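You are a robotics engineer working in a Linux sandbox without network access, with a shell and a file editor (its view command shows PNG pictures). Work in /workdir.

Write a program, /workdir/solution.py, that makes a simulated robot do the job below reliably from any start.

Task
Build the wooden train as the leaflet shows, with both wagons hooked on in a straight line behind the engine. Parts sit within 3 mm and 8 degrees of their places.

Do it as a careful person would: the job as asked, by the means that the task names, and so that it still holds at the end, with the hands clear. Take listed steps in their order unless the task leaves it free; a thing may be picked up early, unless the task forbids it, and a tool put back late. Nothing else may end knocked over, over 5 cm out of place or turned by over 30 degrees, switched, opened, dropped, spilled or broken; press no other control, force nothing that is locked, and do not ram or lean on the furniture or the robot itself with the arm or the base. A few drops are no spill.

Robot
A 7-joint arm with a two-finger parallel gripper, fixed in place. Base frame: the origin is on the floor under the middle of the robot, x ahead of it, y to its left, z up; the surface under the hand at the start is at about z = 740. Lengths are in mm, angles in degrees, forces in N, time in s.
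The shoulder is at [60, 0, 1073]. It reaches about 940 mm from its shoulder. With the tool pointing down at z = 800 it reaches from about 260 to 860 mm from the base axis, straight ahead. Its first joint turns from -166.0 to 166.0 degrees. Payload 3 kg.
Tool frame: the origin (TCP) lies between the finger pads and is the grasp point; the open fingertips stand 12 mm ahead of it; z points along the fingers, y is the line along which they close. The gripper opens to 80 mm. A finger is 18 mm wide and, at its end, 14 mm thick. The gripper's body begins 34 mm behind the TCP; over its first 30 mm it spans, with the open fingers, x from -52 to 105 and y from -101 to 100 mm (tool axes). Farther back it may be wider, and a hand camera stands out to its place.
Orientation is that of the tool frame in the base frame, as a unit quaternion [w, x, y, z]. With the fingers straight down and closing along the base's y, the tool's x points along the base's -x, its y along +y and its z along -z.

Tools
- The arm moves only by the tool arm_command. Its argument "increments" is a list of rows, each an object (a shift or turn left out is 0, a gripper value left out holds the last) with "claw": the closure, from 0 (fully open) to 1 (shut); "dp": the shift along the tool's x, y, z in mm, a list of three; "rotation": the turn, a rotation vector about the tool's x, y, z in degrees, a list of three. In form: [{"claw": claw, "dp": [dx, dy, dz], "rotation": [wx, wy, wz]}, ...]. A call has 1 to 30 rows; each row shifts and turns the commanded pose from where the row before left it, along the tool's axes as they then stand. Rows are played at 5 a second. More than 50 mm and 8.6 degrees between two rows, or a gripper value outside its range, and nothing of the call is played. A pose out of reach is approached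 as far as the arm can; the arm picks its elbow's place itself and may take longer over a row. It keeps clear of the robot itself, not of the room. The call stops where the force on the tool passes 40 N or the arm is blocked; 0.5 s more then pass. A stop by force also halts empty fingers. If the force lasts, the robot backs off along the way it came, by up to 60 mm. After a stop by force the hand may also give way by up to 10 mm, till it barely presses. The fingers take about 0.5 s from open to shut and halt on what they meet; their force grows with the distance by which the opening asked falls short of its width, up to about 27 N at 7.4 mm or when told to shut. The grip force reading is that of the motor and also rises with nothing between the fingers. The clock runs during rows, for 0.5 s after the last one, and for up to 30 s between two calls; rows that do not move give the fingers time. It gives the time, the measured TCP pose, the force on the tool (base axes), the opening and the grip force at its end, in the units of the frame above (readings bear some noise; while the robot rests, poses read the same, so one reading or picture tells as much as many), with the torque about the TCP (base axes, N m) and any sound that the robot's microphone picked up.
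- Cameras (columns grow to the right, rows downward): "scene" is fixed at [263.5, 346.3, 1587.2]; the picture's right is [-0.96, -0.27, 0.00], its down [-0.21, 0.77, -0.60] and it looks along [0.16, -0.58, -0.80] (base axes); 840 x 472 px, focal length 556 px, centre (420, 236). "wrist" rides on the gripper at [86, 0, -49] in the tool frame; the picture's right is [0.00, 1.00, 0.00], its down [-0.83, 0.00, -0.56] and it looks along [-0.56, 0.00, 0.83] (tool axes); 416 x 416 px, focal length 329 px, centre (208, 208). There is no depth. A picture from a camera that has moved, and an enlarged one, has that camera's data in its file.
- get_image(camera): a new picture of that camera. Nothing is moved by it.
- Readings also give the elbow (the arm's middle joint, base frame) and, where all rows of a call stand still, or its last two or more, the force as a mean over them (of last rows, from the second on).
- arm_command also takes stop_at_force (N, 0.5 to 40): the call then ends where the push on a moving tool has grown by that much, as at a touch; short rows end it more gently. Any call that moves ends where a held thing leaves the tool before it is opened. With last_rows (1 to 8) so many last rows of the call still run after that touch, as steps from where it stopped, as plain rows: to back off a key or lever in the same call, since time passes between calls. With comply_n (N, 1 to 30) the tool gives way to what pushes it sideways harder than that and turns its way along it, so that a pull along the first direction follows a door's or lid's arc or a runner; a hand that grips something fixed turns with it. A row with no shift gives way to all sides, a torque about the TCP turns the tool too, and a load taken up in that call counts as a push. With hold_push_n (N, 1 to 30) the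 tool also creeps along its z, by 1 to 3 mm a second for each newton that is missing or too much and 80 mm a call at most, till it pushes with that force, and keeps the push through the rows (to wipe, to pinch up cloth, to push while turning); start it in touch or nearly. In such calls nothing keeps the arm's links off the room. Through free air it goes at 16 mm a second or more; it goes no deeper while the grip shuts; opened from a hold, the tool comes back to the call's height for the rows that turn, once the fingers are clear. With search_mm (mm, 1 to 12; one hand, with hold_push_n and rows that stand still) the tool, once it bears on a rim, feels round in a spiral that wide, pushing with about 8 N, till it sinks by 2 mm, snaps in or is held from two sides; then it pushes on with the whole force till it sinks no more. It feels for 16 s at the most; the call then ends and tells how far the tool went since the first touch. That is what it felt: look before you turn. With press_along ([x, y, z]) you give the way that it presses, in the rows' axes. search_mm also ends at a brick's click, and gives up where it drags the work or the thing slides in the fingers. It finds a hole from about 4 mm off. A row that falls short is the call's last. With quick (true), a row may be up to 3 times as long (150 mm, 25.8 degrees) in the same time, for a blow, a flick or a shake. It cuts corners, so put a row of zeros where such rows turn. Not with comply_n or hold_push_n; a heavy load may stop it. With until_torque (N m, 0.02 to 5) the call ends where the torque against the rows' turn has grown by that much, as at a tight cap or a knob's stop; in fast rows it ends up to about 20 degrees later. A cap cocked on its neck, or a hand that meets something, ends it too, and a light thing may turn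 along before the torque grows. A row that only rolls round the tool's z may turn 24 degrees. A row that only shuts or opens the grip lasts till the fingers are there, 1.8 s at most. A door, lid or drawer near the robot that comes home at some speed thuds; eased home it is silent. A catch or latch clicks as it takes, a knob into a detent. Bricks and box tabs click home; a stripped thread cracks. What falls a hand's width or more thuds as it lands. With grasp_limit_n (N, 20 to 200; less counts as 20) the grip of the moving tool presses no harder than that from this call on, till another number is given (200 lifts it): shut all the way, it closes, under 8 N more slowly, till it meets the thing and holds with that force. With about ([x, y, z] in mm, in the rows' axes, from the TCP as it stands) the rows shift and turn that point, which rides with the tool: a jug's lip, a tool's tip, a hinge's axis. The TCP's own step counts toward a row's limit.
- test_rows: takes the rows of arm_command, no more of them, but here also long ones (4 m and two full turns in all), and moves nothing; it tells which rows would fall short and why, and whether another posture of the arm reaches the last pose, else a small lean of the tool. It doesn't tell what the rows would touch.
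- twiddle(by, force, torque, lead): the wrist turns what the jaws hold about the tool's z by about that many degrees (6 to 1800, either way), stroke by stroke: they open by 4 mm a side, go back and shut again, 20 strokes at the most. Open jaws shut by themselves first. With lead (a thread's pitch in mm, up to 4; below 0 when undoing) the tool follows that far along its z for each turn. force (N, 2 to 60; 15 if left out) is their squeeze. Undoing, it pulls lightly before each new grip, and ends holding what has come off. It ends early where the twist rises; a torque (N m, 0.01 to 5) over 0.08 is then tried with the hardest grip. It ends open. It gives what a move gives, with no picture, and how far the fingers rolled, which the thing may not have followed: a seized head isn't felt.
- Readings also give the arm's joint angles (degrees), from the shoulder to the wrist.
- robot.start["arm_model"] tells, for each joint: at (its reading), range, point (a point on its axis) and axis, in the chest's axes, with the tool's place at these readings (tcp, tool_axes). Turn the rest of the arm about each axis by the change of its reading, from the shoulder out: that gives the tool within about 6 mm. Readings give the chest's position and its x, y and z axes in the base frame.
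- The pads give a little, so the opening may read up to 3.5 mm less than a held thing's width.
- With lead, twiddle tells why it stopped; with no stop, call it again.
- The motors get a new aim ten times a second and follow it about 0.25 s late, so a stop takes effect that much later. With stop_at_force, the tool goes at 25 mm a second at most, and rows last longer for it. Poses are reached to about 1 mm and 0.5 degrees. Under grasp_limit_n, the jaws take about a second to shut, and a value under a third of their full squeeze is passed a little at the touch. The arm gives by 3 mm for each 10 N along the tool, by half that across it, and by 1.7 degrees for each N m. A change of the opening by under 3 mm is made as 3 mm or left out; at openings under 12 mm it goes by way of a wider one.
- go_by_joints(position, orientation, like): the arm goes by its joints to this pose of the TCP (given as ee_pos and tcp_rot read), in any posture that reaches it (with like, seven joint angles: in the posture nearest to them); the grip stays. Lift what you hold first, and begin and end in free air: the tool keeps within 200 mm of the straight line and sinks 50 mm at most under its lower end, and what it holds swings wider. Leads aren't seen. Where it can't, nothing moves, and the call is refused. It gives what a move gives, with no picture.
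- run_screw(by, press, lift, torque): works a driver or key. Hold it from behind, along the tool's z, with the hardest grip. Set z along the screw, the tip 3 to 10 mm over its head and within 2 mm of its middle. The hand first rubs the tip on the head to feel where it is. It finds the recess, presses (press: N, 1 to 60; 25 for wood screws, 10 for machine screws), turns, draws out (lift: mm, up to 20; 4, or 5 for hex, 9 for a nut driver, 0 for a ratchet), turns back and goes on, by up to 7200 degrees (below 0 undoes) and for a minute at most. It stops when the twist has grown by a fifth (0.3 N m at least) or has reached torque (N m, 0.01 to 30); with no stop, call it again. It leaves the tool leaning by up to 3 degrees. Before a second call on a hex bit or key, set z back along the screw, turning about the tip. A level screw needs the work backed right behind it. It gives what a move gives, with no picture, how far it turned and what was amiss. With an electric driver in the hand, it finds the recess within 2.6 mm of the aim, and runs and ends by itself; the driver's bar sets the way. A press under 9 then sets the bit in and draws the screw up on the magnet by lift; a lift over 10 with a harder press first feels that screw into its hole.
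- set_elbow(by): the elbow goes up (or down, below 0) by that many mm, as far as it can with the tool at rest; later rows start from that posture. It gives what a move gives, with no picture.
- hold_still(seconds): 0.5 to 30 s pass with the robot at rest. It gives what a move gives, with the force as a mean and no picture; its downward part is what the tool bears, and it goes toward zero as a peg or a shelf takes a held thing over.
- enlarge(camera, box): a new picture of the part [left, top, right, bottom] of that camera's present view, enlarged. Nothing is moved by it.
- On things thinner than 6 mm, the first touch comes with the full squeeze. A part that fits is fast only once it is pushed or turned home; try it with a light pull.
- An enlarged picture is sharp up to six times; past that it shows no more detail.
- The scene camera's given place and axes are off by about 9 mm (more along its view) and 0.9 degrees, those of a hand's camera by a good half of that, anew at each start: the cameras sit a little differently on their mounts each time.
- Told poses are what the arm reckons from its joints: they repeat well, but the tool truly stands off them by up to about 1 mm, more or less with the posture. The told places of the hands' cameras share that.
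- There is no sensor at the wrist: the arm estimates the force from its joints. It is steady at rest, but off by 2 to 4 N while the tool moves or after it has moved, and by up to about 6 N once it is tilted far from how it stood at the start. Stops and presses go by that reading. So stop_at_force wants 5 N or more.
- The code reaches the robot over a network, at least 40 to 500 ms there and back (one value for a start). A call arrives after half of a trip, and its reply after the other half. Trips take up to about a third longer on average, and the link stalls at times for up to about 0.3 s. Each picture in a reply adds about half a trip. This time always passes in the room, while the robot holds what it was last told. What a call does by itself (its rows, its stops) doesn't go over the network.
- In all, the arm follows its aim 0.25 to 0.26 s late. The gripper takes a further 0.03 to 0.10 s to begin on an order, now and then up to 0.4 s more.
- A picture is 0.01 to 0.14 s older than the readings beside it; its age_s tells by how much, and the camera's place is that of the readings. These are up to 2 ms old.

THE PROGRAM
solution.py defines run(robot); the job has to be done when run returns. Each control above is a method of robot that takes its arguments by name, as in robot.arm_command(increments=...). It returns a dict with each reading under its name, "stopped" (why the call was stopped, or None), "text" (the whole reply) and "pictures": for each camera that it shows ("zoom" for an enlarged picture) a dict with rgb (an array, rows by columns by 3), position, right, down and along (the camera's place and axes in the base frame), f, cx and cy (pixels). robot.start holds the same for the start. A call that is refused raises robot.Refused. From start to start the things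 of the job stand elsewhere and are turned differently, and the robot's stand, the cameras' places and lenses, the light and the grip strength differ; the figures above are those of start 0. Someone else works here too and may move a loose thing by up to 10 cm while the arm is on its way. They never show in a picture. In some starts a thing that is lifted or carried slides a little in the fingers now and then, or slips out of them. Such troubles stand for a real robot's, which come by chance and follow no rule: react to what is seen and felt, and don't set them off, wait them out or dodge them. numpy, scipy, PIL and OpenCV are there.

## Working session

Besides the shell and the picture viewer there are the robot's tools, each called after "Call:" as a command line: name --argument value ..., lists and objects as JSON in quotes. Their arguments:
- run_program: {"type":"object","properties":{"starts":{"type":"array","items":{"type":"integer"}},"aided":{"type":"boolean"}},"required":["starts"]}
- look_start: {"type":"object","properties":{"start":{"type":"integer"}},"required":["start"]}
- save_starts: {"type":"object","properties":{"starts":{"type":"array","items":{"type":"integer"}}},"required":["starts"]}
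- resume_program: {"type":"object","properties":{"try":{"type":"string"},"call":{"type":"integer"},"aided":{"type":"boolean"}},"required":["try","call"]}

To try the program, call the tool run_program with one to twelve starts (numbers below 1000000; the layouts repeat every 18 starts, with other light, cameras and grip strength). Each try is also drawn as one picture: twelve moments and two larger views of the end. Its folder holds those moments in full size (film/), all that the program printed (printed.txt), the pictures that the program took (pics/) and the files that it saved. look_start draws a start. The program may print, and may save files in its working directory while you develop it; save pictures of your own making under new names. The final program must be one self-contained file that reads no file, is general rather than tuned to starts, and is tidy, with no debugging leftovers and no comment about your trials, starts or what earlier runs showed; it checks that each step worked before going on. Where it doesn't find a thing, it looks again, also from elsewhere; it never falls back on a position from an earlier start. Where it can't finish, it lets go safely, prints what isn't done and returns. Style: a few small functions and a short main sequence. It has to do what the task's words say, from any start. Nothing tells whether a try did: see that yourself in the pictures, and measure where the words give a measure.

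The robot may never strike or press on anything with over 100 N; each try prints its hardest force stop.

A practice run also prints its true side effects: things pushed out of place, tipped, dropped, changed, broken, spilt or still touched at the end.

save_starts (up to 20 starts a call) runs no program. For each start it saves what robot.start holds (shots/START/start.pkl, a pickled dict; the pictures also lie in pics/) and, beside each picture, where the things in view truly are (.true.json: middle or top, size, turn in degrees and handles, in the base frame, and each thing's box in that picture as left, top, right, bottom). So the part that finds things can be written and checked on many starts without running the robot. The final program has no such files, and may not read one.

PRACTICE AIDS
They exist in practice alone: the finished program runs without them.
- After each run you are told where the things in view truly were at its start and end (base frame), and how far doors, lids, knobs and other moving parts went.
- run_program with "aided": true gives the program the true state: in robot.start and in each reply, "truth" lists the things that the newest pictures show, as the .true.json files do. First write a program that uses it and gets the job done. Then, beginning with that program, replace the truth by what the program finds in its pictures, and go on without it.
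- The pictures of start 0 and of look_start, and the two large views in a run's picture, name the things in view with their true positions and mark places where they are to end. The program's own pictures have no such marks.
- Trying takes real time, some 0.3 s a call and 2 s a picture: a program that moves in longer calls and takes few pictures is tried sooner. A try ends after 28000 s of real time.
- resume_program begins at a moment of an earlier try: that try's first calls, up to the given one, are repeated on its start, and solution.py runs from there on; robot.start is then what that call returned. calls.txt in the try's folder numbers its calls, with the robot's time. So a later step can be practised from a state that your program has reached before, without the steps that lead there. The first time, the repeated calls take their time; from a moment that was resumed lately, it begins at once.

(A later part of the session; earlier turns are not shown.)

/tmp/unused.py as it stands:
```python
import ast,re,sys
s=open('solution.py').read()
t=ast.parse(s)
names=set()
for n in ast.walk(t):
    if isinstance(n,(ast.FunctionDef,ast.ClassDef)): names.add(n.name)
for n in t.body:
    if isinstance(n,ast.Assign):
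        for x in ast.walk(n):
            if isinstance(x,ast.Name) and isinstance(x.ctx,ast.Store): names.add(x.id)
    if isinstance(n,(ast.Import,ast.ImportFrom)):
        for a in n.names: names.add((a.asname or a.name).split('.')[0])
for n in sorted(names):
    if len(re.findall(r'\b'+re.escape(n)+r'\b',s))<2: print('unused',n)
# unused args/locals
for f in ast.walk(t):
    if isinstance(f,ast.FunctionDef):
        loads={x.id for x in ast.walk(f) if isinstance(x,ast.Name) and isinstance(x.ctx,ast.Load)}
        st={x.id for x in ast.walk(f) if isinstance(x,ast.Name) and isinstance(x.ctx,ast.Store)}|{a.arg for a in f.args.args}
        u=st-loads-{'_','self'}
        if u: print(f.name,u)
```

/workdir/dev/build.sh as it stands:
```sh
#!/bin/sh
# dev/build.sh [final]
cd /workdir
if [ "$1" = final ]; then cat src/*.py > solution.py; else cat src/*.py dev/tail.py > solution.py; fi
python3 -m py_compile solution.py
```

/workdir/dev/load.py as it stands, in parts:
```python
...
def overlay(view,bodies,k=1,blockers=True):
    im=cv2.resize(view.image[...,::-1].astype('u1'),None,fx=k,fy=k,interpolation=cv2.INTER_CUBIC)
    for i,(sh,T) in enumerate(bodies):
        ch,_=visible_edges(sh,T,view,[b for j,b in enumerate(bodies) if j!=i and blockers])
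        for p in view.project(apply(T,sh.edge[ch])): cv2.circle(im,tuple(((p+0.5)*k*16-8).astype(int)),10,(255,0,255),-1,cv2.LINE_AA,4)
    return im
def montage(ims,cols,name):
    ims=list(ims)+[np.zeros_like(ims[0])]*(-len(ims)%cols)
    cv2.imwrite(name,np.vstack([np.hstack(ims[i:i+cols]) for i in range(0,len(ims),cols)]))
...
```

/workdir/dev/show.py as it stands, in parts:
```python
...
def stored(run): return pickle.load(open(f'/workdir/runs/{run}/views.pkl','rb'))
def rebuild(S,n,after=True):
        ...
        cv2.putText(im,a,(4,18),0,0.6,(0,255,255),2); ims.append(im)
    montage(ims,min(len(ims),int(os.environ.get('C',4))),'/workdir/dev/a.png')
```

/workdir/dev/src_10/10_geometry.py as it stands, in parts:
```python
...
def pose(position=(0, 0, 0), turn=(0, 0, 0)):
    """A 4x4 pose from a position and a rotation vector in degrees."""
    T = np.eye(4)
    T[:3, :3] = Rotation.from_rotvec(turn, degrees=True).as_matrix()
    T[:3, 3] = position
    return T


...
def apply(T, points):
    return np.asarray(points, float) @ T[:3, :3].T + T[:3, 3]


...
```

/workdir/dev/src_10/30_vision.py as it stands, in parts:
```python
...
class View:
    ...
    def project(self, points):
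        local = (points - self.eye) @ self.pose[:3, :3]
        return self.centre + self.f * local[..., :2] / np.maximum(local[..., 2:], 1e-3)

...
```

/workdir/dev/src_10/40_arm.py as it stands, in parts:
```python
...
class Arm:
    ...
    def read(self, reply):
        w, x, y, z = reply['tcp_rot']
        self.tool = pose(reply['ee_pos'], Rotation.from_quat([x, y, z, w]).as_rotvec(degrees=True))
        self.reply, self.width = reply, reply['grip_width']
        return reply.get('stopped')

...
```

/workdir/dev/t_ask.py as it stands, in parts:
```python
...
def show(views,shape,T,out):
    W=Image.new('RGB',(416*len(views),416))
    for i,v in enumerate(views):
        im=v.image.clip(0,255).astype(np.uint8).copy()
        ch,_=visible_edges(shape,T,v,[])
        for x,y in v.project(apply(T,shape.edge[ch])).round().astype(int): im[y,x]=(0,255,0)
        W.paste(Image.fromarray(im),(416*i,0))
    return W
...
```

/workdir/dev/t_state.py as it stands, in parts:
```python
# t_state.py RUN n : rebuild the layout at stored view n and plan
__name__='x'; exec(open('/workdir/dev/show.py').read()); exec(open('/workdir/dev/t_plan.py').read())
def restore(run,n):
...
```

Call:
run_program --starts '[111,112,113,114,115,116]'

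```text
start 111: the program ran to its end; ended at 1383 s after 654 calls; force stops 0; side effects: none; picture: runs/091_start111/film.png
truly, at the start (base frame, mm): toy engine middle [397.0, 437.0, 787.0], turned -17.0 degrees; red boiler block middle [153.0, 421.0, 760.0], turned 15.0 degrees; black chimney middle [389.0, 607.0, 762.0], turned -46.0 degrees; yellow steam dome middle [594.0, 370.0, 757.0], turned 42.0 degrees; yellow cab block middle [226.0, 477.0, 762.0], turned -91.0 degrees; black cab roof middle [443.0, 226.0, 748.0], turned -58.0 degrees; goods wagon middle [827.0, 102.0, 788.0], turned -47.0 degrees; orange long block middle [249.0, 382.0, 751.0], turned 138.0 degrees; white round block middle [501.0, 338.0, 751.0], turned 44.0 degrees; teal long block middle [562.0, 458.0, 751.0], turned 41.0 degrees; yellow round block middle [797.0, 239.0, 751.0], turned -143.0 degrees; green plank middle [362.0, 238.0, 746.0], turned 44.0 degrees; milk wagon middle [714.0, 29.0, 767.0], turned -45.0 degrees; toy milk churn middle [585.0, -73.0, 763.0], turned -50.0 degrees; toy milk churn middle [784.0, 42.0, 763.0], turned 11.0 degrees; toy milk churn middle [599.0, 168.0, 763.0], turned 147.0 degrees
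truly, at the end (base frame, mm): toy engine middle [404.0, 434.0, 787.0], turned -24.0 degrees; red boiler block middle [373.0, 448.0, 790.0], turned -23.0 degrees; black chimney middle [358.0, 454.0, 818.0], turned -55.0 degrees; yellow steam dome middle [388.0, 441.0, 813.0], turned 49.0 degrees; yellow cab block middle [424.0, 426.0, 792.0], turned -25.0 degrees; black cab roof middle [425.0, 426.0, 821.0], turned -25.0 degrees; goods wagon middle [531.0, 379.0, 788.0], turned -24.0 degrees; orange long block middle [515.0, 386.0, 781.0], turned -25.0 degrees; white round block middle [566.0, 364.0, 781.0], turned 65.0 degrees; teal long block middle [548.0, 371.0, 803.0], turned -24.0 degrees; yellow round block middle [498.0, 394.0, 803.0], turned -85.0 degrees; green plank middle [531.0, 379.0, 820.0], turned -24.0 degrees; milk wagon middle [673.0, 316.0, 767.0], turned -24.0 degrees; toy milk churn middle [707.0, 300.0, 793.0], turned -22.0 degrees; toy milk churn middle [674.0, 316.0, 793.0], turned 30.0 degrees; toy milk churn middle [640.0, 331.0, 793.0], turned 157.0 degrees
Trouble: the white ring is not where it was.
Trouble: the arm stopped: stopped in row 4: the held thing left the tool; the commanded pose is now the measured one.
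Trouble: the yellow ring is not where it was.
The dome leans by 8.3 degrees.
The dome leans by 5.4 degrees.
The chimney leans by 7.7 degrees.
The dome leans by 5.3 degrees.
The chimney leans by 2.2 degrees.
The train is built.
done 16 real 1229 cpu 182 ['5:the white ring is not where it was', '8:the arm stopped: stopped in row 4: the held thing ', '8:the yellow ring is not where it was', 'd!', 'dok', 'c!', 'dok', 'cok']
[]

start 112: the program ran to its end; ended at 1211 s after 611 calls; force stops 0; side effects: none; picture: runs/091_start112/film.png
truly, at the start (base frame, mm): toy engine middle [546.0, -157.0, 787.0], turned -89.0 degrees; red boiler block middle [407.0, -57.0, 760.0], turned 87.0 degrees; black chimney middle [692.0, -136.0, 762.0], turned -150.0 degrees; yellow steam dome middle [411.0, -144.0, 757.0], turned 105.0 degrees; yellow cab block middle [624.0, -167.0, 762.0], turned -30.0 degrees; black cab roof middle [499.0, -2.0, 748.0], turned -90.0 degrees; goods wagon middle [583.0, -577.0, 788.0], turned -90.0 degrees; orange long block middle [479.0, -248.0, 751.0], turned 83.0 degrees; white round block middle [748.0, -556.0, 751.0], turned -36.0 degrees; teal long block middle [629.0, -349.0, 751.0], turned 4.0 degrees; yellow round block middle [649.0, -259.0, 751.0], turned -146.0 degrees; green plank middle [336.0, 99.0, 746.0], turned 77.0 degrees; milk wagon middle [483.0, -575.0, 767.0], turned -72.0 degrees; toy milk churn middle [422.0, -284.0, 763.0], turned -169.0 degrees; toy milk churn middle [448.0, -439.0, 763.0], turned -94.0 degrees; toy milk churn middle [508.0, -325.0, 763.0], turned -49.0 degrees
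truly, at the end (base frame, mm): toy engine middle [549.0, -159.0, 787.0], turned -89.0 degrees; red boiler block middle [548.0, -125.0, 790.0], turned 93.0 degrees; black chimney middle [547.0, -108.0, 818.0], turned 48.0 degrees; yellow steam dome middle [549.0, -141.0, 813.0], turned 62.0 degrees; yellow cab block middle [549.0, -181.0, 792.0], turned -89.0 degrees; black cab roof middle [550.0, -181.0, 821.0], turned -89.0 degrees; goods wagon middle [552.0, -299.0, 788.0], turned -89.0 degrees; orange long block middle [551.0, -282.0, 781.0], turned -89.0 degrees; white round block middle [552.0, -337.0, 781.0], turned 88.0 degrees; teal long block middle [553.0, -318.0, 803.0], turned -89.0 degrees; yellow round block middle [552.0, -262.0, 803.0], turned -175.0 degrees; green plank middle [553.0, -300.0, 820.0], turned 91.0 degrees; milk wagon middle [553.0, -453.0, 767.0], turned -90.0 degrees; toy milk churn middle [554.0, -490.0, 793.0], turned 157.0 degrees; toy milk churn middle [554.0, -416.0, 793.0], turned -88.0 degrees; toy milk churn middle [554.0, -453.0, 793.0], turned -63.0 degrees
Trouble: the chimney is not where it was.
The dome leans by 8.2 degrees.
The dome leans by 5.1 degrees.
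The chimney leans by 8.0 degrees.
The dome leans by 5.2 degrees.
The chimney leans by 2.3 degrees.
The train is built.
done 16 real 1090 cpu 160 ['3:the chimney is not where it was', 'd!', 'dok', 'c!', 'dok', 'cok']
[]

start 113: the program ran to its end; ended at 1055 s after 550 calls; force stops 0; side effects: none; picture: runs/091_start113/film.png
truly, at the start (base frame, mm): toy engine middle [506.0, -8.0, 787.0], turned -84.0 degrees; red boiler block middle [363.0, 131.0, 760.0], turned 16.0 degrees; black chimney middle [384.0, 255.0, 762.0], turned -74.0 degrees; yellow steam dome middle [642.0, -18.0, 757.0], turned 1.0 degrees; yellow cab block middle [324.0, -83.0, 762.0], turned 178.0 degrees; black cab roof middle [499.0, 319.0, 748.0], turned 103.0 degrees; goods wagon middle [624.0, -454.0, 788.0], turned -89.0 degrees; orange long block middle [628.0, -214.0, 751.0], turned 166.0 degrees; white round block middle [560.0, -123.0, 751.0], turned -90.0 degrees; teal long block middle [340.0, -160.0, 751.0], turned -13.0 degrees; yellow round block middle [619.0, 43.0, 751.0], turned -123.0 degrees; green plank middle [355.0, 14.0, 746.0], turned -155.0 degrees; milk wagon middle [334.0, -455.0, 767.0], turned -64.0 degrees; toy milk churn middle [369.0, -310.0, 763.0], turned -27.0 degrees; toy milk churn middle [247.0, -86.0, 763.0], turned 173.0 degrees; toy milk churn middle [522.0, -258.0, 763.0], turned -103.0 degrees
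truly, at the end (base frame, mm): toy engine middle [507.0, -14.0, 787.0], turned -84.0 degrees; red boiler block middle [503.0, 18.0, 790.0], turned -85.0 degrees; black chimney middle [501.0, 35.0, 818.0], turned -101.0 degrees; yellow steam dome middle [503.0, 1.0, 813.0], turned 125.0 degrees; yellow cab block middle [509.0, -36.0, 792.0], turned 96.0 degrees; black cab roof middle [509.0, -37.0, 821.0], turned 95.0 degrees; goods wagon middle [520.0, -153.0, 788.0], turned -85.0 degrees; orange long block middle [519.0, -135.0, 781.0], turned -85.0 degrees; white round block middle [523.0, -190.0, 781.0], turned -84.0 degrees; teal long block middle [523.0, -172.0, 803.0], turned -85.0 degrees; yellow round block middle [517.0, -116.0, 803.0], turned -119.0 degrees; green plank middle [521.0, -154.0, 820.0], turned 95.0 degrees; milk wagon middle [533.0, -307.0, 767.0], turned -85.0 degrees; toy milk churn middle [530.0, -271.0, 793.0], turned -11.0 degrees; toy milk churn middle [536.0, -344.0, 793.0], turned 156.0 degrees; toy milk churn middle [533.0, -307.0, 793.0], turned -110.0 degrees
The dome leans by 8.0 degrees.
The dome leans by 5.9 degrees.
The chimney leans by 8.0 degrees.
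The dome leans by 5.7 degrees.
The chimney leans by 2.4 degrees.
The train is built.
done 16 real 940 cpu 133 ['d!', 'dok', 'c!', 'dok', 'cok']
[]

start 114: the program ran to its end; ended at 1251 s after 606 calls; force stops 0; side effects: none; picture: runs/091_start114/film.png
truly, at the start (base frame, mm): toy engine middle [274.0, 596.0, 787.0], turned -24.0 degrees; red boiler block middle [298.0, 826.0, 760.0], turned 71.0 degrees; black chimney middle [380.0, 462.0, 762.0], turned -3.0 degrees; yellow steam dome middle [477.0, 635.0, 757.0], turned 44.0 degrees; yellow cab block middle [98.0, 753.0, 762.0], turned -2.0 degrees; black cab roof middle [111.0, 608.0, 748.0], turned 55.0 degrees; goods wagon middle [641.0, 313.0, 788.0], turned -44.0 degrees; orange long block middle [351.0, 701.0, 751.0], turned 156.0 degrees; white round block middle [480.0, 116.0, 751.0], turned 176.0 degrees; teal long block middle [358.0, 397.0, 751.0], turned 145.0 degrees; yellow round block middle [439.0, 572.0, 751.0], turned -157.0 degrees; green plank middle [172.0, 484.0, 746.0], turned 37.0 degrees; milk wagon middle [580.0, 172.0, 767.0], turned -24.0 degrees; toy milk churn middle [486.0, 519.0, 763.0], turned 168.0 degrees; toy milk churn middle [409.0, 278.0, 763.0], turned -80.0 degrees; toy milk churn middle [234.0, 352.0, 763.0], turned 110.0 degrees
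truly, at the end (base frame, mm): toy engine middle [280.0, 593.0, 787.0], turned -24.0 degrees; red boiler block middle [249.0, 606.0, 790.0], turned -24.0 degrees; black chimney middle [234.0, 612.0, 818.0], turned 18.0 degrees; yellow steam dome middle [264.0, 599.0, 813.0], turned 155.0 degrees; yellow cab block middle [300.0, 584.0, 792.0], turned -24.0 degrees; black cab roof middle [300.0, 583.0, 821.0], turned -24.0 degrees; goods wagon middle [406.0, 535.0, 788.0], turned -24.0 degrees; orange long block middle [390.0, 543.0, 781.0], turned 156.0 degrees; white round block middle [441.0, 520.0, 781.0], turned -131.0 degrees; teal long block middle [424.0, 527.0, 803.0], turned 156.0 degrees; yellow round block middle [373.0, 551.0, 803.0], turned -137.0 degrees; green plank middle [407.0, 535.0, 820.0], turned -24.0 degrees; milk wagon middle [548.0, 472.0, 767.0], turned -24.0 degrees; toy milk churn middle [548.0, 471.0, 793.0], turned 165.0 degrees; toy milk churn middle [514.0, 486.0, 793.0], turned -76.0 degrees; toy milk churn middle [581.0, 457.0, 793.0], turned 96.0 degrees
Trouble: the arm stopped: stopped in row 5: the held thing left the tool; the commanded pose is now the measured one.
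The dome leans by 7.6 degrees.
The dome leans by 4.2 degrees.
The chimney leans by 8.2 degrees.
The dome leans by 4.4 degrees.
The chimney leans by 3.1 degrees.
The train is built.
done 16 real 1052 cpu 142 ['10:the arm stopped: stopped in row 5: the held thing ', 'd!', 'dok', 'c!', 'dok', 'cok']
[]

start 115: the program ran to its end; ended at 961 s after 587 calls; force stops 0; side effects: none; picture: runs/091_start115/film.png
truly, at the start (base frame, mm): toy engine middle [501.0, 416.0, 787.0], turned -33.0 degrees; red boiler block middle [272.0, 483.0, 760.0], turned 3.0 degrees; black chimney middle [261.0, 289.0, 762.0], turned 51.0 degrees; yellow steam dome middle [419.0, 682.0, 757.0], turned -56.0 degrees; yellow cab block middle [471.0, 304.0, 762.0], turned 106.0 degrees; black cab roof middle [310.0, 228.0, 748.0], turned -132.0 degrees; goods wagon middle [918.0, 123.0, 788.0], turned -53.0 degrees; orange long block middle [477.0, 186.0, 751.0], turned 105.0 degrees; white round block middle [614.0, 261.0, 751.0], turned 12.0 degrees; teal long block middle [570.0, 208.0, 751.0], turned -29.0 degrees; yellow round block middle [661.0, -125.0, 751.0], turned 162.0 degrees; green plank middle [156.0, 409.0, 746.0], turned 102.0 degrees; milk wagon middle [766.0, 12.0, 767.0], turned -35.0 degrees; toy milk churn middle [507.0, 67.0, 763.0], turned -70.0 degrees; toy milk churn middle [377.0, 290.0, 763.0], turned 95.0 degrees; toy milk churn middle [557.0, 132.0, 763.0], turned 110.0 degrees
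truly, at the end (base frame, mm): toy engine middle [506.0, 412.0, 787.0], turned -37.0 degrees; red boiler block middle [479.0, 431.0, 790.0], turned -38.0 degrees; black chimney middle [466.0, 442.0, 818.0], turned -38.0 degrees; yellow steam dome middle [492.0, 421.0, 813.0], turned -64.0 degrees; yellow cab block middle [524.0, 397.0, 792.0], turned 142.0 degrees; black cab roof middle [524.0, 397.0, 821.0], turned -37.0 degrees; goods wagon middle [617.0, 326.0, 788.0], turned -37.0 degrees; orange long block middle [602.0, 337.0, 781.0], turned 143.0 degrees; white round block middle [646.0, 304.0, 781.0], turned 69.0 degrees; teal long block middle [633.0, 314.0, 803.0], turned -37.0 degrees; yellow round block middle [587.0, 349.0, 803.0], turned -144.0 degrees; green plank middle [618.0, 325.0, 820.0], turned 143.0 degrees; milk wagon middle [740.0, 233.0, 767.0], turned -37.0 degrees; toy milk churn middle [740.0, 232.0, 793.0], turned -63.0 degrees; toy milk churn middle [770.0, 211.0, 793.0], turned 69.0 degrees; toy milk churn middle [712.0, 256.0, 793.0], turned 114.0 degrees
Trouble: the chimney is not where it was.
The dome leans by 8.1 degrees.
The dome leans by 5.2 degrees.
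The chimney leans by 7.5 degrees.
The dome leans by 5.5 degrees.
The chimney leans by 3.0 degrees.
The train is built.
done 16 real 824 cpu 125 ['2:the chimney is not where it was', 'd!', 'dok', 'c!', 'dok', 'cok']
[]

start 116: the program ran to its end; ended at 1082 s after 615 calls; force stops 0; side effects: none; picture: runs/091_start116/film.png
truly, at the start (base frame, mm): toy engine middle [510.0, -129.0, 787.0], turned -92.0 degrees; red boiler block middle [398.0, 8.0, 760.0], turned -143.0 degrees; black chimney middle [598.0, 173.0, 762.0], turned -175.0 degrees; yellow steam dome middle [477.0, 67.0, 757.0], turned 82.0 degrees; yellow cab block middle [639.0, -98.0, 762.0], turned 92.0 degrees; black cab roof middle [638.0, 47.0, 748.0], turned 84.0 degrees; goods wagon middle [516.0, -529.0, 788.0], turned -129.0 degrees; orange long block middle [564.0, -265.0, 751.0], turned -141.0 degrees; white round block middle [610.0, -175.0, 751.0], turned 113.0 degrees; teal long block middle [291.0, -218.0, 751.0], turned 32.0 degrees; yellow round block middle [513.0, -357.0, 751.0], turned 35.0 degrees; green plank middle [368.0, -107.0, 746.0], turned 135.0 degrees; milk wagon middle [356.0, -454.0, 767.0], turned -73.0 degrees; toy milk churn middle [394.0, -236.0, 763.0], turned -85.0 degrees; toy milk churn middle [268.0, -507.0, 763.0], turned 61.0 degrees; toy milk churn middle [643.0, -354.0, 763.0], turned 2.0 degrees
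truly, at the end (base frame, mm): toy engine middle [510.0, -134.0, 787.0], turned -92.0 degrees; red boiler block middle [511.0, -101.0, 790.0], turned 89.0 degrees; black chimney middle [511.0, -85.0, 818.0], turned 147.0 degrees; yellow steam dome middle [510.0, -117.0, 813.0], turned 21.0 degrees; yellow cab block middle [510.0, -156.0, 792.0], turned 88.0 degrees; black cab roof middle [510.0, -156.0, 821.0], turned 88.0 degrees; goods wagon middle [507.0, -274.0, 788.0], turned -91.0 degrees; orange long block middle [508.0, -256.0, 781.0], turned -91.0 degrees; white round block middle [506.0, -312.0, 781.0], turned -176.0 degrees; teal long block middle [507.0, -293.0, 803.0], turned -91.0 degrees; green plank middle [507.0, -275.0, 820.0], turned 89.0 degrees; milk wagon middle [505.0, -429.0, 767.0], turned -91.0 degrees; toy milk churn middle [505.0, -429.0, 793.0], turned -24.0 degrees; toy milk churn middle [504.0, -467.0, 793.0], turned 79.0 degrees; toy milk churn middle [505.0, -392.0, 793.0], turned 47.0 degrees; orange tail lamp middle [504.0, -507.0, 776.0], turned -134.0 degrees
Trouble: the yellow ring is not where it was.
Trouble: something is in the way.
The dome leans by 8.4 degrees.
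The dome leans by 5.9 degrees.
The chimney leans by 8.1 degrees.
The dome leans by 6.8 degrees.
The dome leans by 4.6 degrees.
The chimney leans by 1.9 degrees.
The train is built.
done 16 real 1001 cpu 143 ['8:the yellow ring is not where it was', '11:something is in the way', 'd!', 'dok', 'c!', 'd!', 'dok', 'cok']
[]
```

```bash
cd /workdir; ls runs/091_start111 runs/091_start111/film; ls runs/091_start111/pics | tail -4; ls runs/091_start111/pics | wc -l; cat > /tmp/lamp.py <<'E'
import sys; A=sys.argv[1:]; sys.argv=sys.argv[:1]
__name__='x'; exec(open('/workdir/dev/show.py').read())
ims=[]
for run in A:
    S=stored(run); e=S[-1]; W=[T for n,T,_ in e['things'] if n=='milk wagon'][0]; best=None
    for s in [s for s in S if s['done']==16]:
        v,_,_,_=rebuild(S,s['n'],False); p=v.project(apply(W,(70,0,35))); d=norm(p-208)
        side=abs(apply(inv(W),v.pose[:3,3])[1])
        if d<190 and (best is None or side>best[0]): best=side,v
    im=overlay(best[1],[]); cv2.putText(im,run,(4,18),0,0.6,(0,255,255),2); ims.append(im)
montage(ims,4,'/workdir/dev/a.png')
E
timeout 250 python3 /tmp/lamp.py 091_start111 091_start112 091_start113 091_start114 091_start115 089_start105 089_start106 089_start109
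```

```text
runs/091_start111:
calls.txt
film
film.png
log.txt
pics
printed.txt
solution.py
views.pkl
zooms.pkl

runs/091_start111/film:
00_0s.png
01_44s.png
02_99s.png
03_142s.png
04_203s.png
05_316s.png
06_462s.png
07_730s.png
08_859s.png
09_1005s.png
10_1241s.png
11_1383s.png
706_zoom.json
706_zoom.png
712_zoom.json
712_zoom.png
518
```

View /workdir/dev/a.png

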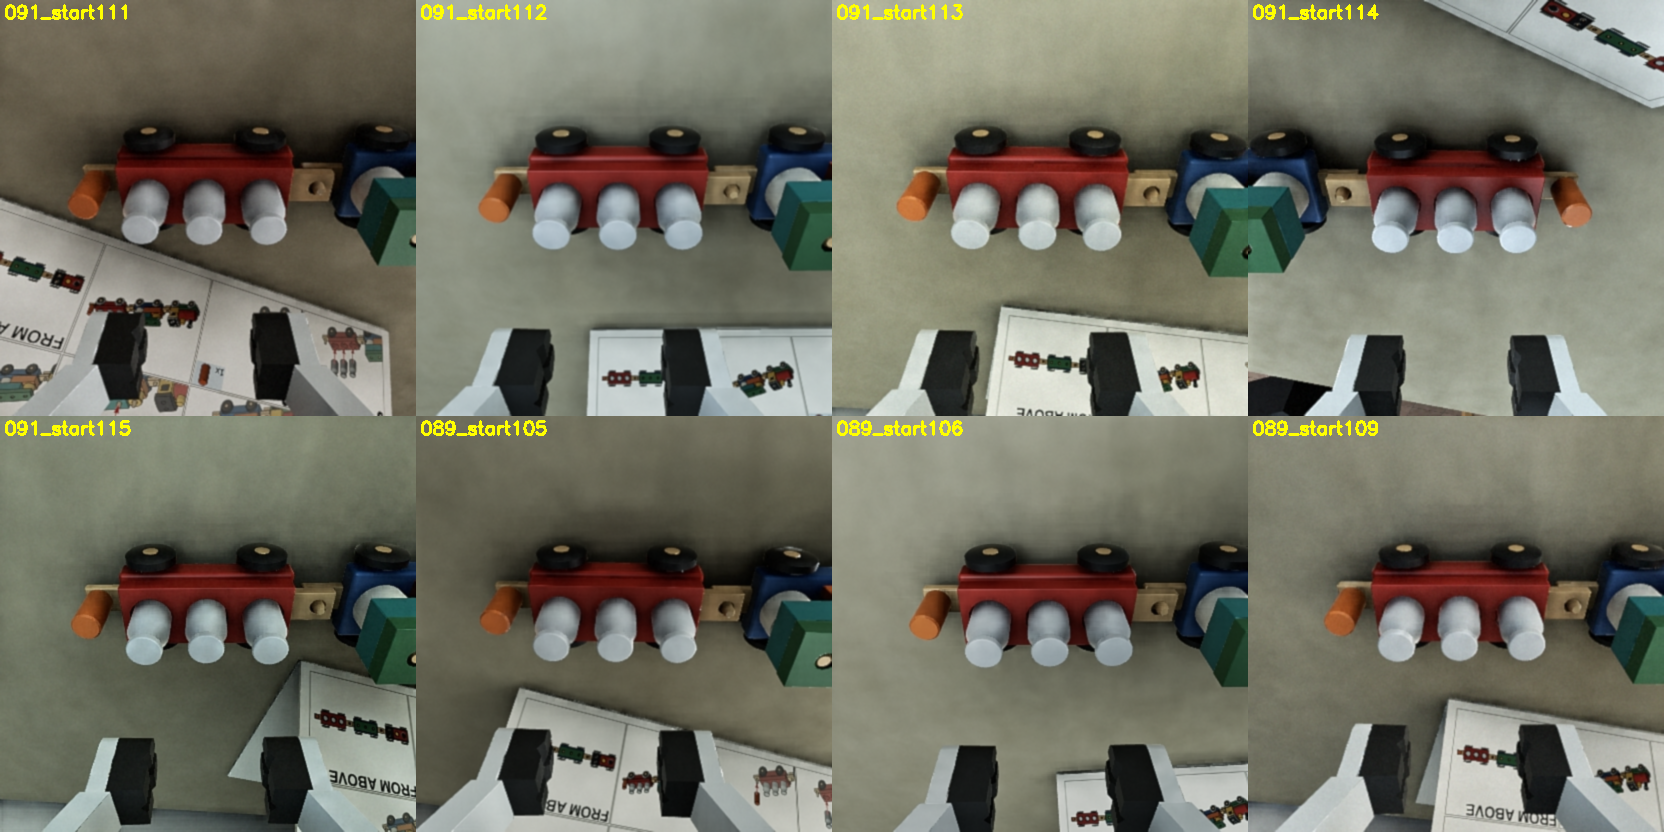

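```bash
cd /workdir; dev/build.sh final; python3 /tmp/unused.py; grep -n -i "open(\|pickle\|truth\|debug\|trial\|start [0-9]\|todo:\|imwrite\|import " solution.py; grep -n "#" solution.py | grep -v -- "-----" | cut -c1-140; sed -n 1,33p solution.py; wc solution.py; md5sum solution.py
```

```text
unused run
8:from collections import namedtuple
9:from contextlib import suppress
10:from functools import lru_cache
11:from itertools import chain, islice, product
13:import cv2
14:import numpy as np
15:from numpy.linalg import inv, norm
16:from scipy.optimize import least_squares
17:from scipy.spatial import ConvexHull, cKDTree
18:from scipy.spatial.transform import Rotation
2194:    if not layout.todo:
2284:            elif layout.todo:
210:EYE = (-77, 0, 29.2)  # where a wagon is hooked on
410:# The leaflet's steps: part, the vehicle that takes it, its seat there, and how far it slides on.
430:# The parts that rock on the round boiler: the height at which a finger pushes them upright, and
431:# the lean at which the push ends.
437:UNKNOWN = 255  # the colour number of a hole
583:ROUGH = 7, 5, 4, 3, 2  # how far off edges are sought, round by round, from a rough guess
1040:FLANGE, LINK = 207.0, 88.0  # from the TCP back to the last joint, and from there to the wrist
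1041:ROW = 49.5, 8.5  # the most that one row may shift and turn
1042:LEEWAY = 3.0  # how far a move under way may pass the limits that a plan has to keep
1692:SAG = 35  # how far a thing may slide down in the fingers and still be held
"""Builds the wooden train of the leaflet.

Every part is a small geometric model that is found by its colour and then fitted to the edges
in the wrist camera's pictures. Grasps are planned against those models, the part's seat in the
fingers and its place on the train are measured before each insertion, and each step is looked
at before the next begins. Lengths are in mm, angles in degrees, poses are 4x4 matrices.
"""
from collections import namedtuple
from contextlib import suppress
from functools import lru_cache
from itertools import chain, islice, product

import cv2
import numpy as np
from numpy.linalg import inv, norm
from scipy.optimize import least_squares
from scipy.spatial import ConvexHull, cKDTree
from scipy.spatial.transform import Rotation

TABLE = 740.0
SHOULDER = np.array([60.0, 0.0, 1073.0])
UP = np.array([0.0, 0.0, 1.0])
COLOURS = ('table', 'red', 'orange', 'wood', 'yellow', 'green', 'teal', 'blue', 'white', 'black')


class Trouble(Exception):
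    """A step that did not work out."""


class NoWay(Trouble):
    """A pose that the hand cannot get to."""


  2297  13898 110293 solution.py
b20164c4292a9bbba38c779fcee19adb  solution.py
```

Call:
run_program --starts '[117,118,119,120,121,122]'

```text
start 117: the program ran to its end; ended at 865 s after 502 calls; force stops 0; side effects: none; picture: runs/092_start117/film.png
truly, at the start (base frame, mm): toy engine middle [665.0, -37.0, 787.0], turned -112.0 degrees; red boiler block middle [449.0, 19.0, 760.0], turned -151.0 degrees; black chimney middle [830.0, -59.0, 762.0], turned -171.0 degrees; yellow steam dome middle [610.0, 115.0, 757.0], turned -82.0 degrees; yellow cab block middle [790.0, -115.0, 762.0], turned -77.0 degrees; black cab roof middle [519.0, -88.0, 748.0], turned -85.0 degrees; goods wagon middle [686.0, -471.0, 788.0], turned -92.0 degrees; orange long block middle [478.0, -389.0, 751.0], turned -2.0 degrees; white round block middle [675.0, -192.0, 751.0], turned 177.0 degrees; teal long block middle [784.0, 23.0, 751.0], turned 150.0 degrees; yellow round block middle [515.0, -487.0, 751.0], turned 140.0 degrees; green plank middle [508.0, 123.0, 746.0], turned 19.0 degrees; milk wagon middle [601.0, -513.0, 767.0], turned -96.0 degrees; toy milk churn middle [774.0, -172.0, 763.0], turned -71.0 degrees; toy milk churn middle [442.0, -180.0, 763.0], turned -147.0 degrees; toy milk churn middle [425.0, -481.0, 763.0], turned 5.0 degrees
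truly, at the end (base frame, mm): toy engine middle [666.0, -36.0, 787.0], turned -112.0 degrees; red boiler block middle [678.0, -5.0, 790.0], turned -110.0 degrees; black chimney middle [684.0, 11.0, 818.0], turned -180.0 degrees; yellow steam dome middle [672.0, -20.0, 813.0], turned -100.0 degrees; yellow cab block middle [658.0, -57.0, 792.0], turned -112.0 degrees; black cab roof middle [657.0, -57.0, 821.0], turned -112.0 degrees; goods wagon middle [615.0, -166.0, 788.0], turned -111.0 degrees; white round block middle [601.0, -201.0, 781.0], turned 95.0 degrees; teal long block middle [608.0, -185.0, 803.0], turned -111.0 degrees; green plank middle [615.0, -167.0, 820.0], turned 69.0 degrees; milk wagon middle [559.0, -311.0, 767.0], turned -111.0 degrees; toy milk churn middle [546.0, -347.0, 793.0], turned -94.0 degrees; toy milk churn middle [573.0, -278.0, 793.0], turned -154.0 degrees; toy milk churn middle [560.0, -311.0, 793.0], turned 27.0 degrees; orange tail lamp middle [532.0, -384.0, 776.0], turned -177.0 degrees; toy engine front wheel middle [685.0, 12.0, 757.0], turned to -4.9 degrees (shut 0.0, open 360.0)
truly, parts that move: toy engine front wheel turns from 0 (shut) to 360 (open) degrees: -4.9 at the start, -4.9 to -4.9 on the way, -4.9 at the end
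The dome leans by 8.1 degrees.
The dome leans by 5.1 degrees.
The chimney leans by 7.8 degrees.
The dome leans by 5.2 degrees.
The chimney leans by 2.0 degrees.
The train is built.

start 118: the program ran to its end; ended at 871 s after 547 calls; force stops 0; side effects: none; picture: runs/092_start118/film.png
truly, at the start (base frame, mm): toy engine middle [559.0, -110.0, 787.0], turned -80.0 degrees; red boiler block middle [671.0, -103.0, 760.0], turned 133.0 degrees; black chimney middle [379.0, 77.0, 762.0], turned -39.0 degrees; yellow steam dome middle [668.0, -1.0, 757.0], turned -5.0 degrees; yellow cab block middle [427.0, -159.0, 762.0], turned -47.0 degrees; black cab roof middle [507.0, 171.0, 748.0], turned -77.0 degrees; goods wagon middle [674.0, -544.0, 788.0], turned -102.0 degrees; orange long block middle [573.0, -281.0, 751.0], turned -139.0 degrees; white round block middle [695.0, -289.0, 751.0], turned -100.0 degrees; teal long block middle [501.0, 36.0, 751.0], turned 22.0 degrees; yellow round block middle [331.0, -448.0, 751.0], turned 15.0 degrees; green plank middle [315.0, -82.0, 746.0], turned 87.0 degrees; milk wagon middle [429.0, -565.0, 767.0], turned -79.0 degrees; toy milk churn middle [455.0, -37.0, 763.0], turned -90.0 degrees; toy milk churn middle [344.0, -267.0, 763.0], turned 94.0 degrees; toy milk churn middle [579.0, -353.0, 763.0], turned -180.0 degrees
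truly, at the end (base frame, mm): toy engine middle [560.0, -108.0, 787.0], turned -80.0 degrees; red boiler block middle [554.0, -76.0, 790.0], turned 100.0 degrees; black chimney middle [551.0, -60.0, 818.0], turned -54.0 degrees; yellow steam dome middle [556.0, -92.0, 813.0], turned 6.0 degrees; yellow cab block middle [564.0, -130.0, 792.0], turned -80.0 degrees; black cab roof middle [564.0, -131.0, 821.0], turned -81.0 degrees; goods wagon middle [585.0, -246.0, 788.0], turned -80.0 degrees; toy engine front wheel middle [551.0, -58.0, 757.0], turned to -2.7 degrees (shut 0.0, open 360.0); toy engine rear wheel middle [564.0, -131.0, 757.0], turned to -3.4 degrees (shut 0.0, open 360.0); peg holder middle [590.0, 75.0, 748.0], turned -90.0 degrees; leaflet middle [847.0, -308.0, 873.0], turned -93.0 degrees; pen middle [846.0, 265.0, 815.0], turned 29.0 degrees
truly, parts that move: toy engine front wheel turns from 0 (shut) to 360 (open) degrees: -2.7 at the start, -2.7 to -2.7 on the way, -2.7 at the end; toy engine rear wheel turns from 0 (shut) to 360 (open) degrees: -3.4 at the start, -3.4 to -3.4 on the way, -3.4 at the end
The dome leans by 8.1 degrees.
The dome leans by 5.8 degrees.
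The chimney leans by 7.8 degrees.
The dome leans by 5.4 degrees.
The chimney leans by 2.8 degrees.
The train is built.

start 119: the program ran to its end; ended at 1793 s after 791 calls; force stops 0; side effects: none; picture: runs/092_start119/film.png
truly, at the start (base frame, mm): toy engine middle [565.0, -131.0, 787.0], turned -87.0 degrees; red boiler block middle [407.0, -211.0, 760.0], turned 80.0 degrees; black chimney middle [321.0, -10.0, 762.0], turned -66.0 degrees; yellow steam dome middle [418.0, 53.0, 757.0], turned -26.0 degrees; yellow cab block middle [516.0, 40.0, 762.0], turned -69.0 degrees; black cab roof middle [354.0, 87.0, 748.0], turned 47.0 degrees; goods wagon middle [602.0, -622.0, 788.0], turned -97.0 degrees; orange long block middle [712.0, -140.0, 751.0], turned 87.0 degrees; white round block middle [538.0, -356.0, 751.0], turned -118.0 degrees; teal long block middle [426.0, -67.0, 751.0], turned 12.0 degrees; yellow round block middle [476.0, -245.0, 751.0], turned -157.0 degrees; green plank middle [312.0, -171.0, 746.0], turned -104.0 degrees; milk wagon middle [490.0, -580.0, 767.0], turned -84.0 degrees; toy milk churn middle [418.0, -325.0, 763.0], turned -129.0 degrees; toy milk churn middle [355.0, -372.0, 763.0], turned 89.0 degrees; toy milk churn middle [611.0, -317.0, 763.0], turned -122.0 degrees
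truly, at the end (base frame, mm): toy engine middle [566.0, -138.0, 787.0], turned -87.0 degrees; red boiler block middle [564.0, -104.0, 790.0], turned -87.0 degrees; black chimney middle [563.0, -87.0, 818.0], turned -74.0 degrees; yellow steam dome middle [564.0, -121.0, 813.0], turned -131.0 degrees; yellow cab block middle [567.0, -160.0, 792.0], turned -88.0 degrees; black cab roof middle [567.0, -160.0, 821.0], turned -88.0 degrees; goods wagon middle [573.0, -277.0, 788.0], turned -87.0 degrees; orange long block middle [571.0, -258.0, 781.0], turned -87.0 degrees; white round block middle [575.0, -315.0, 781.0], turned -101.0 degrees; teal long block middle [573.0, -295.0, 803.0], turned -87.0 degrees; green plank middle [572.0, -277.0, 820.0], turned -87.0 degrees; milk wagon middle [583.0, -431.0, 767.0], turned -86.0 degrees; toy milk churn middle [582.0, -395.0, 793.0], turned -125.0 degrees; toy milk churn middle [584.0, -431.0, 793.0], turned 93.0 degrees; toy milk churn middle [586.0, -469.0, 793.0], turned -166.0 degrees; orange tail lamp middle [589.0, -509.0, 776.0], turned 21.0 degrees
Trouble: the arm stopped: stopped in row 5: the held thing left the tool; the commanded pose is now the measured one.
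Trouble: the arm stopped: stopped in row 8: the held thing left the tool; the commanded pose is now the measured one.
Trouble: the roof is not where it was.
Trouble: the arm stopped: stopped in row 8: the held thing left the tool; the commanded pose is now the measured one.
Trouble: the arm stopped: stopped in row 5: the held thing left the tool; the commanded pose is now the measured one.
Trouble: the arm stopped: stopped in row 5: the held thing left the tool; the commanded pose is now the measured one.
The dome leans by 8.1 degrees.
The dome leans by 6.6 degrees.
The dome leans by 6.2 degrees.
The chimney leans by 7.9 degrees.
The dome leans by 6.2 degrees.
The chimney leans by 2.5 degrees.
The train is built.

start 120: the program ran to its end; ended at 880 s after 525 calls; force stops 0; side effects: none; picture: runs/092_start120/film.png
truly, at the start (base frame, mm): toy engine middle [309.0, 559.0, 787.0], turned -51.0 degrees; red boiler block middle [142.0, 491.0, 760.0], turned -111.0 degrees; black chimney middle [411.0, 702.0, 762.0], turned 142.0 degrees; yellow steam dome middle [65.0, 672.0, 757.0], turned -108.0 degrees; yellow cab block middle [327.0, 793.0, 762.0], turned 1.0 degrees; black cab roof middle [261.0, 463.0, 748.0], turned -123.0 degrees; goods wagon middle [777.0, 333.0, 788.0], turned -72.0 degrees; orange long block middle [184.0, 674.0, 751.0], turned -91.0 degrees; white round block middle [446.0, 547.0, 751.0], turned 172.0 degrees; teal long block middle [95.0, 601.0, 751.0], turned -172.0 degrees; yellow round block middle [363.0, 239.0, 751.0], turned -89.0 degrees; green plank middle [308.0, 387.0, 746.0], turned -121.0 degrees; milk wagon middle [497.0, 260.0, 767.0], turned -55.0 degrees; toy milk churn middle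 [204.0, 553.0, 763.0], turned -128.0 degrees; toy milk churn middle [579.0, 483.0, 763.0], turned -108.0 degrees; toy milk churn middle [553.0, 390.0, 763.0], turned 118.0 degrees
truly, at the end (base frame, mm): toy engine middle [308.0, 561.0, 787.0], turned -51.0 degrees; red boiler block middle [286.0, 587.0, 790.0], turned -49.0 degrees; black chimney middle [276.0, 600.0, 818.0], turned 151.0 degrees; yellow steam dome middle [297.0, 574.0, 813.0], turned -129.0 degrees; yellow cab block middle [322.0, 544.0, 792.0], turned 129.0 degrees; black cab roof middle [323.0, 544.0, 821.0], turned -52.0 degrees; goods wagon middle [397.0, 454.0, 788.0], turned -50.0 degrees; orange long block middle [386.0, 468.0, 781.0], turned -50.0 degrees; white round block middle [421.0, 425.0, 781.0], turned 106.0 degrees; teal long block middle [410.0, 440.0, 803.0], turned 130.0 degrees; green plank middle [398.0, 454.0, 820.0], turned -50.0 degrees; milk wagon middle [495.0, 337.0, 767.0], turned -50.0 degrees; toy milk churn middle [518.0, 307.0, 793.0], turned -163.0 degrees; toy milk churn middle [495.0, 336.0, 793.0], turned -111.0 degrees; toy milk churn middle [472.0, 365.0, 793.0], turned 174.0 degrees; orange tail lamp middle [545.0, 277.0, 776.0], turned -163.0 degrees
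The dome leans by 8.2 degrees.
The dome leans by 4.9 degrees.
The chimney leans by 8.2 degrees.
The dome leans by 5.3 degrees.
The chimney leans by 2.4 degrees.
The train is built.

start 121: the program ran to its end; ended at 1315 s after 741 calls; force stops 0; side effects: none; picture: runs/092_start121/film.png
truly, at the start (base frame, mm): toy engine middle [546.0, 402.0, 787.0], turned -41.0 degrees; red boiler block middle [418.0, 465.0, 760.0], turned 121.0 degrees; black chimney middle [595.0, 475.0, 762.0], turned -76.0 degrees; yellow steam dome middle [322.0, 632.0, 757.0], turned 115.0 degrees; yellow cab block middle [560.0, 571.0, 762.0], turned 168.0 degrees; black cab roof middle [454.0, 291.0, 748.0], turned 175.0 degrees; goods wagon middle [875.0, 118.0, 788.0], turned -50.0 degrees; orange long block middle [245.0, 354.0, 751.0], turned -149.0 degrees; white round block middle [363.0, 360.0, 751.0], turned -49.0 degrees; teal long block middle [756.0, 300.0, 751.0], turned -111.0 degrees; yellow round block middle [485.0, 106.0, 751.0], turned 60.0 degrees; green plank middle [234.0, 525.0, 746.0], turned -71.0 degrees; milk wagon middle [759.0, 108.0, 767.0], turned -43.0 degrees; toy milk churn middle [619.0, 34.0, 763.0], turned 165.0 degrees; toy milk churn middle [735.0, 26.0, 763.0], turned 54.0 degrees; toy milk churn middle [619.0, 259.0, 763.0], turned 114.0 degrees
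truly, at the end (base frame, mm): toy engine middle [549.0, 401.0, 787.0], turned -41.0 degrees; red boiler block middle [524.0, 424.0, 790.0], turned 138.0 degrees; black chimney middle [511.0, 436.0, 818.0], turned 153.0 degrees; yellow steam dome middle [537.0, 413.0, 813.0], turned 89.0 degrees; yellow cab block middle [566.0, 387.0, 792.0], turned -42.0 degrees; black cab roof middle [566.0, 387.0, 821.0], turned 138.0 degrees; goods wagon middle [656.0, 310.0, 788.0], turned -41.0 degrees; orange long block middle [643.0, 322.0, 781.0], turned 139.0 degrees; white round block middle [684.0, 285.0, 781.0], turned -77.0 degrees; teal long block middle [670.0, 298.0, 803.0], turned 139.0 degrees; green plank middle [656.0, 310.0, 820.0], turned -41.0 degrees; milk wagon middle [773.0, 208.0, 767.0], turned -41.0 degrees; toy milk churn middle [800.0, 184.0, 793.0], turned -177.0 degrees; toy milk churn middle [773.0, 209.0, 793.0], turned 72.0 degrees; toy milk churn middle [745.0, 233.0, 793.0], turned 105.0 degrees; orange tail lamp middle [831.0, 158.0, 776.0], turned -92.0 degrees
Trouble: the arm stopped: stopped in row 6: the held thing left the tool; the commanded pose is now the measured one.
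Trouble: the roof is not where it was.
Trouble: the arm stopped: stopped in row 4: the held thing left the tool; the commanded pose is now the measured one.
The dome leans by 8.7 degrees.
The dome leans by 3.7 degrees.
The chimney leans by 8.4 degrees.
The dome leans by 3.8 degrees.
The chimney leans by 2.2 degrees.
The train is built.

start 122: the program ran to its end; ended at 1158 s after 610 calls; force stops 0; side effects: none; picture: runs/092_start122/film.png
truly, at the start (base frame, mm): toy engine middle [455.0, 467.0, 787.0], turned -41.0 degrees; red boiler block middle [158.0, 596.0, 760.0], turned -140.0 degrees; black chimney middle [256.0, 713.0, 762.0], turned -18.0 degrees; yellow steam dome middle [384.0, 541.0, 757.0], turned -140.0 degrees; yellow cab block middle [314.0, 554.0, 762.0], turned 26.0 degrees; black cab roof middle [341.0, 461.0, 748.0], turned 32.0 degrees; goods wagon middle [722.0, 156.0, 788.0], turned -40.0 degrees; orange long block middle [492.0, 548.0, 751.0], turned -54.0 degrees; white round block middle [209.0, 521.0, 751.0], turned -169.0 degrees; teal long block middle [391.0, 352.0, 751.0], turned 162.0 degrees; yellow round block middle [596.0, 524.0, 751.0], turned -149.0 degrees; green plank middle [285.0, 329.0, 746.0], turned -41.0 degrees; milk wagon middle [605.0, 46.0, 767.0], turned -70.0 degrees; toy milk churn middle [521.0, 246.0, 763.0], turned -137.0 degrees; toy milk churn middle [457.0, 245.0, 763.0], turned 129.0 degrees; toy milk churn middle [499.0, 152.0, 763.0], turned -88.0 degrees
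truly, at the end (base frame, mm): toy engine middle [459.0, 462.0, 787.0], turned -40.0 degrees; red boiler block middle [434.0, 483.0, 790.0], turned 139.0 degrees; black chimney middle [421.0, 494.0, 818.0], turned 4.0 degrees; yellow steam dome middle [447.0, 472.0, 813.0], turned 23.0 degrees; yellow cab block middle [476.0, 447.0, 792.0], turned -41.0 degrees; black cab roof middle [476.0, 447.0, 821.0], turned 140.0 degrees; goods wagon middle [564.0, 370.0, 788.0], turned -41.0 degrees; orange long block middle [551.0, 381.0, 781.0], turned -41.0 degrees; white round block middle [593.0, 345.0, 781.0], turned 153.0 degrees; teal long block middle [579.0, 357.0, 803.0], turned 139.0 degrees; green plank middle [565.0, 369.0, 820.0], turned -41.0 degrees; milk wagon middle [682.0, 268.0, 767.0], turned -41.0 degrees; toy milk churn middle [653.0, 292.0, 793.0], turned -154.0 degrees; toy milk churn middle [710.0, 244.0, 793.0], turned 115.0 degrees; toy milk churn middle [681.0, 268.0, 793.0], turned -85.0 degrees; orange tail lamp middle [741.0, 218.0, 776.0], turned 115.0 degrees
Trouble: the dome is not in its seat.
The dome leans by 8.4 degrees.
The dome leans by 4.8 degrees.
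The chimney leans by 8.0 degrees.
The dome leans by 4.9 degrees.
The chimney leans by 2.7 degrees.
The train is built.
```

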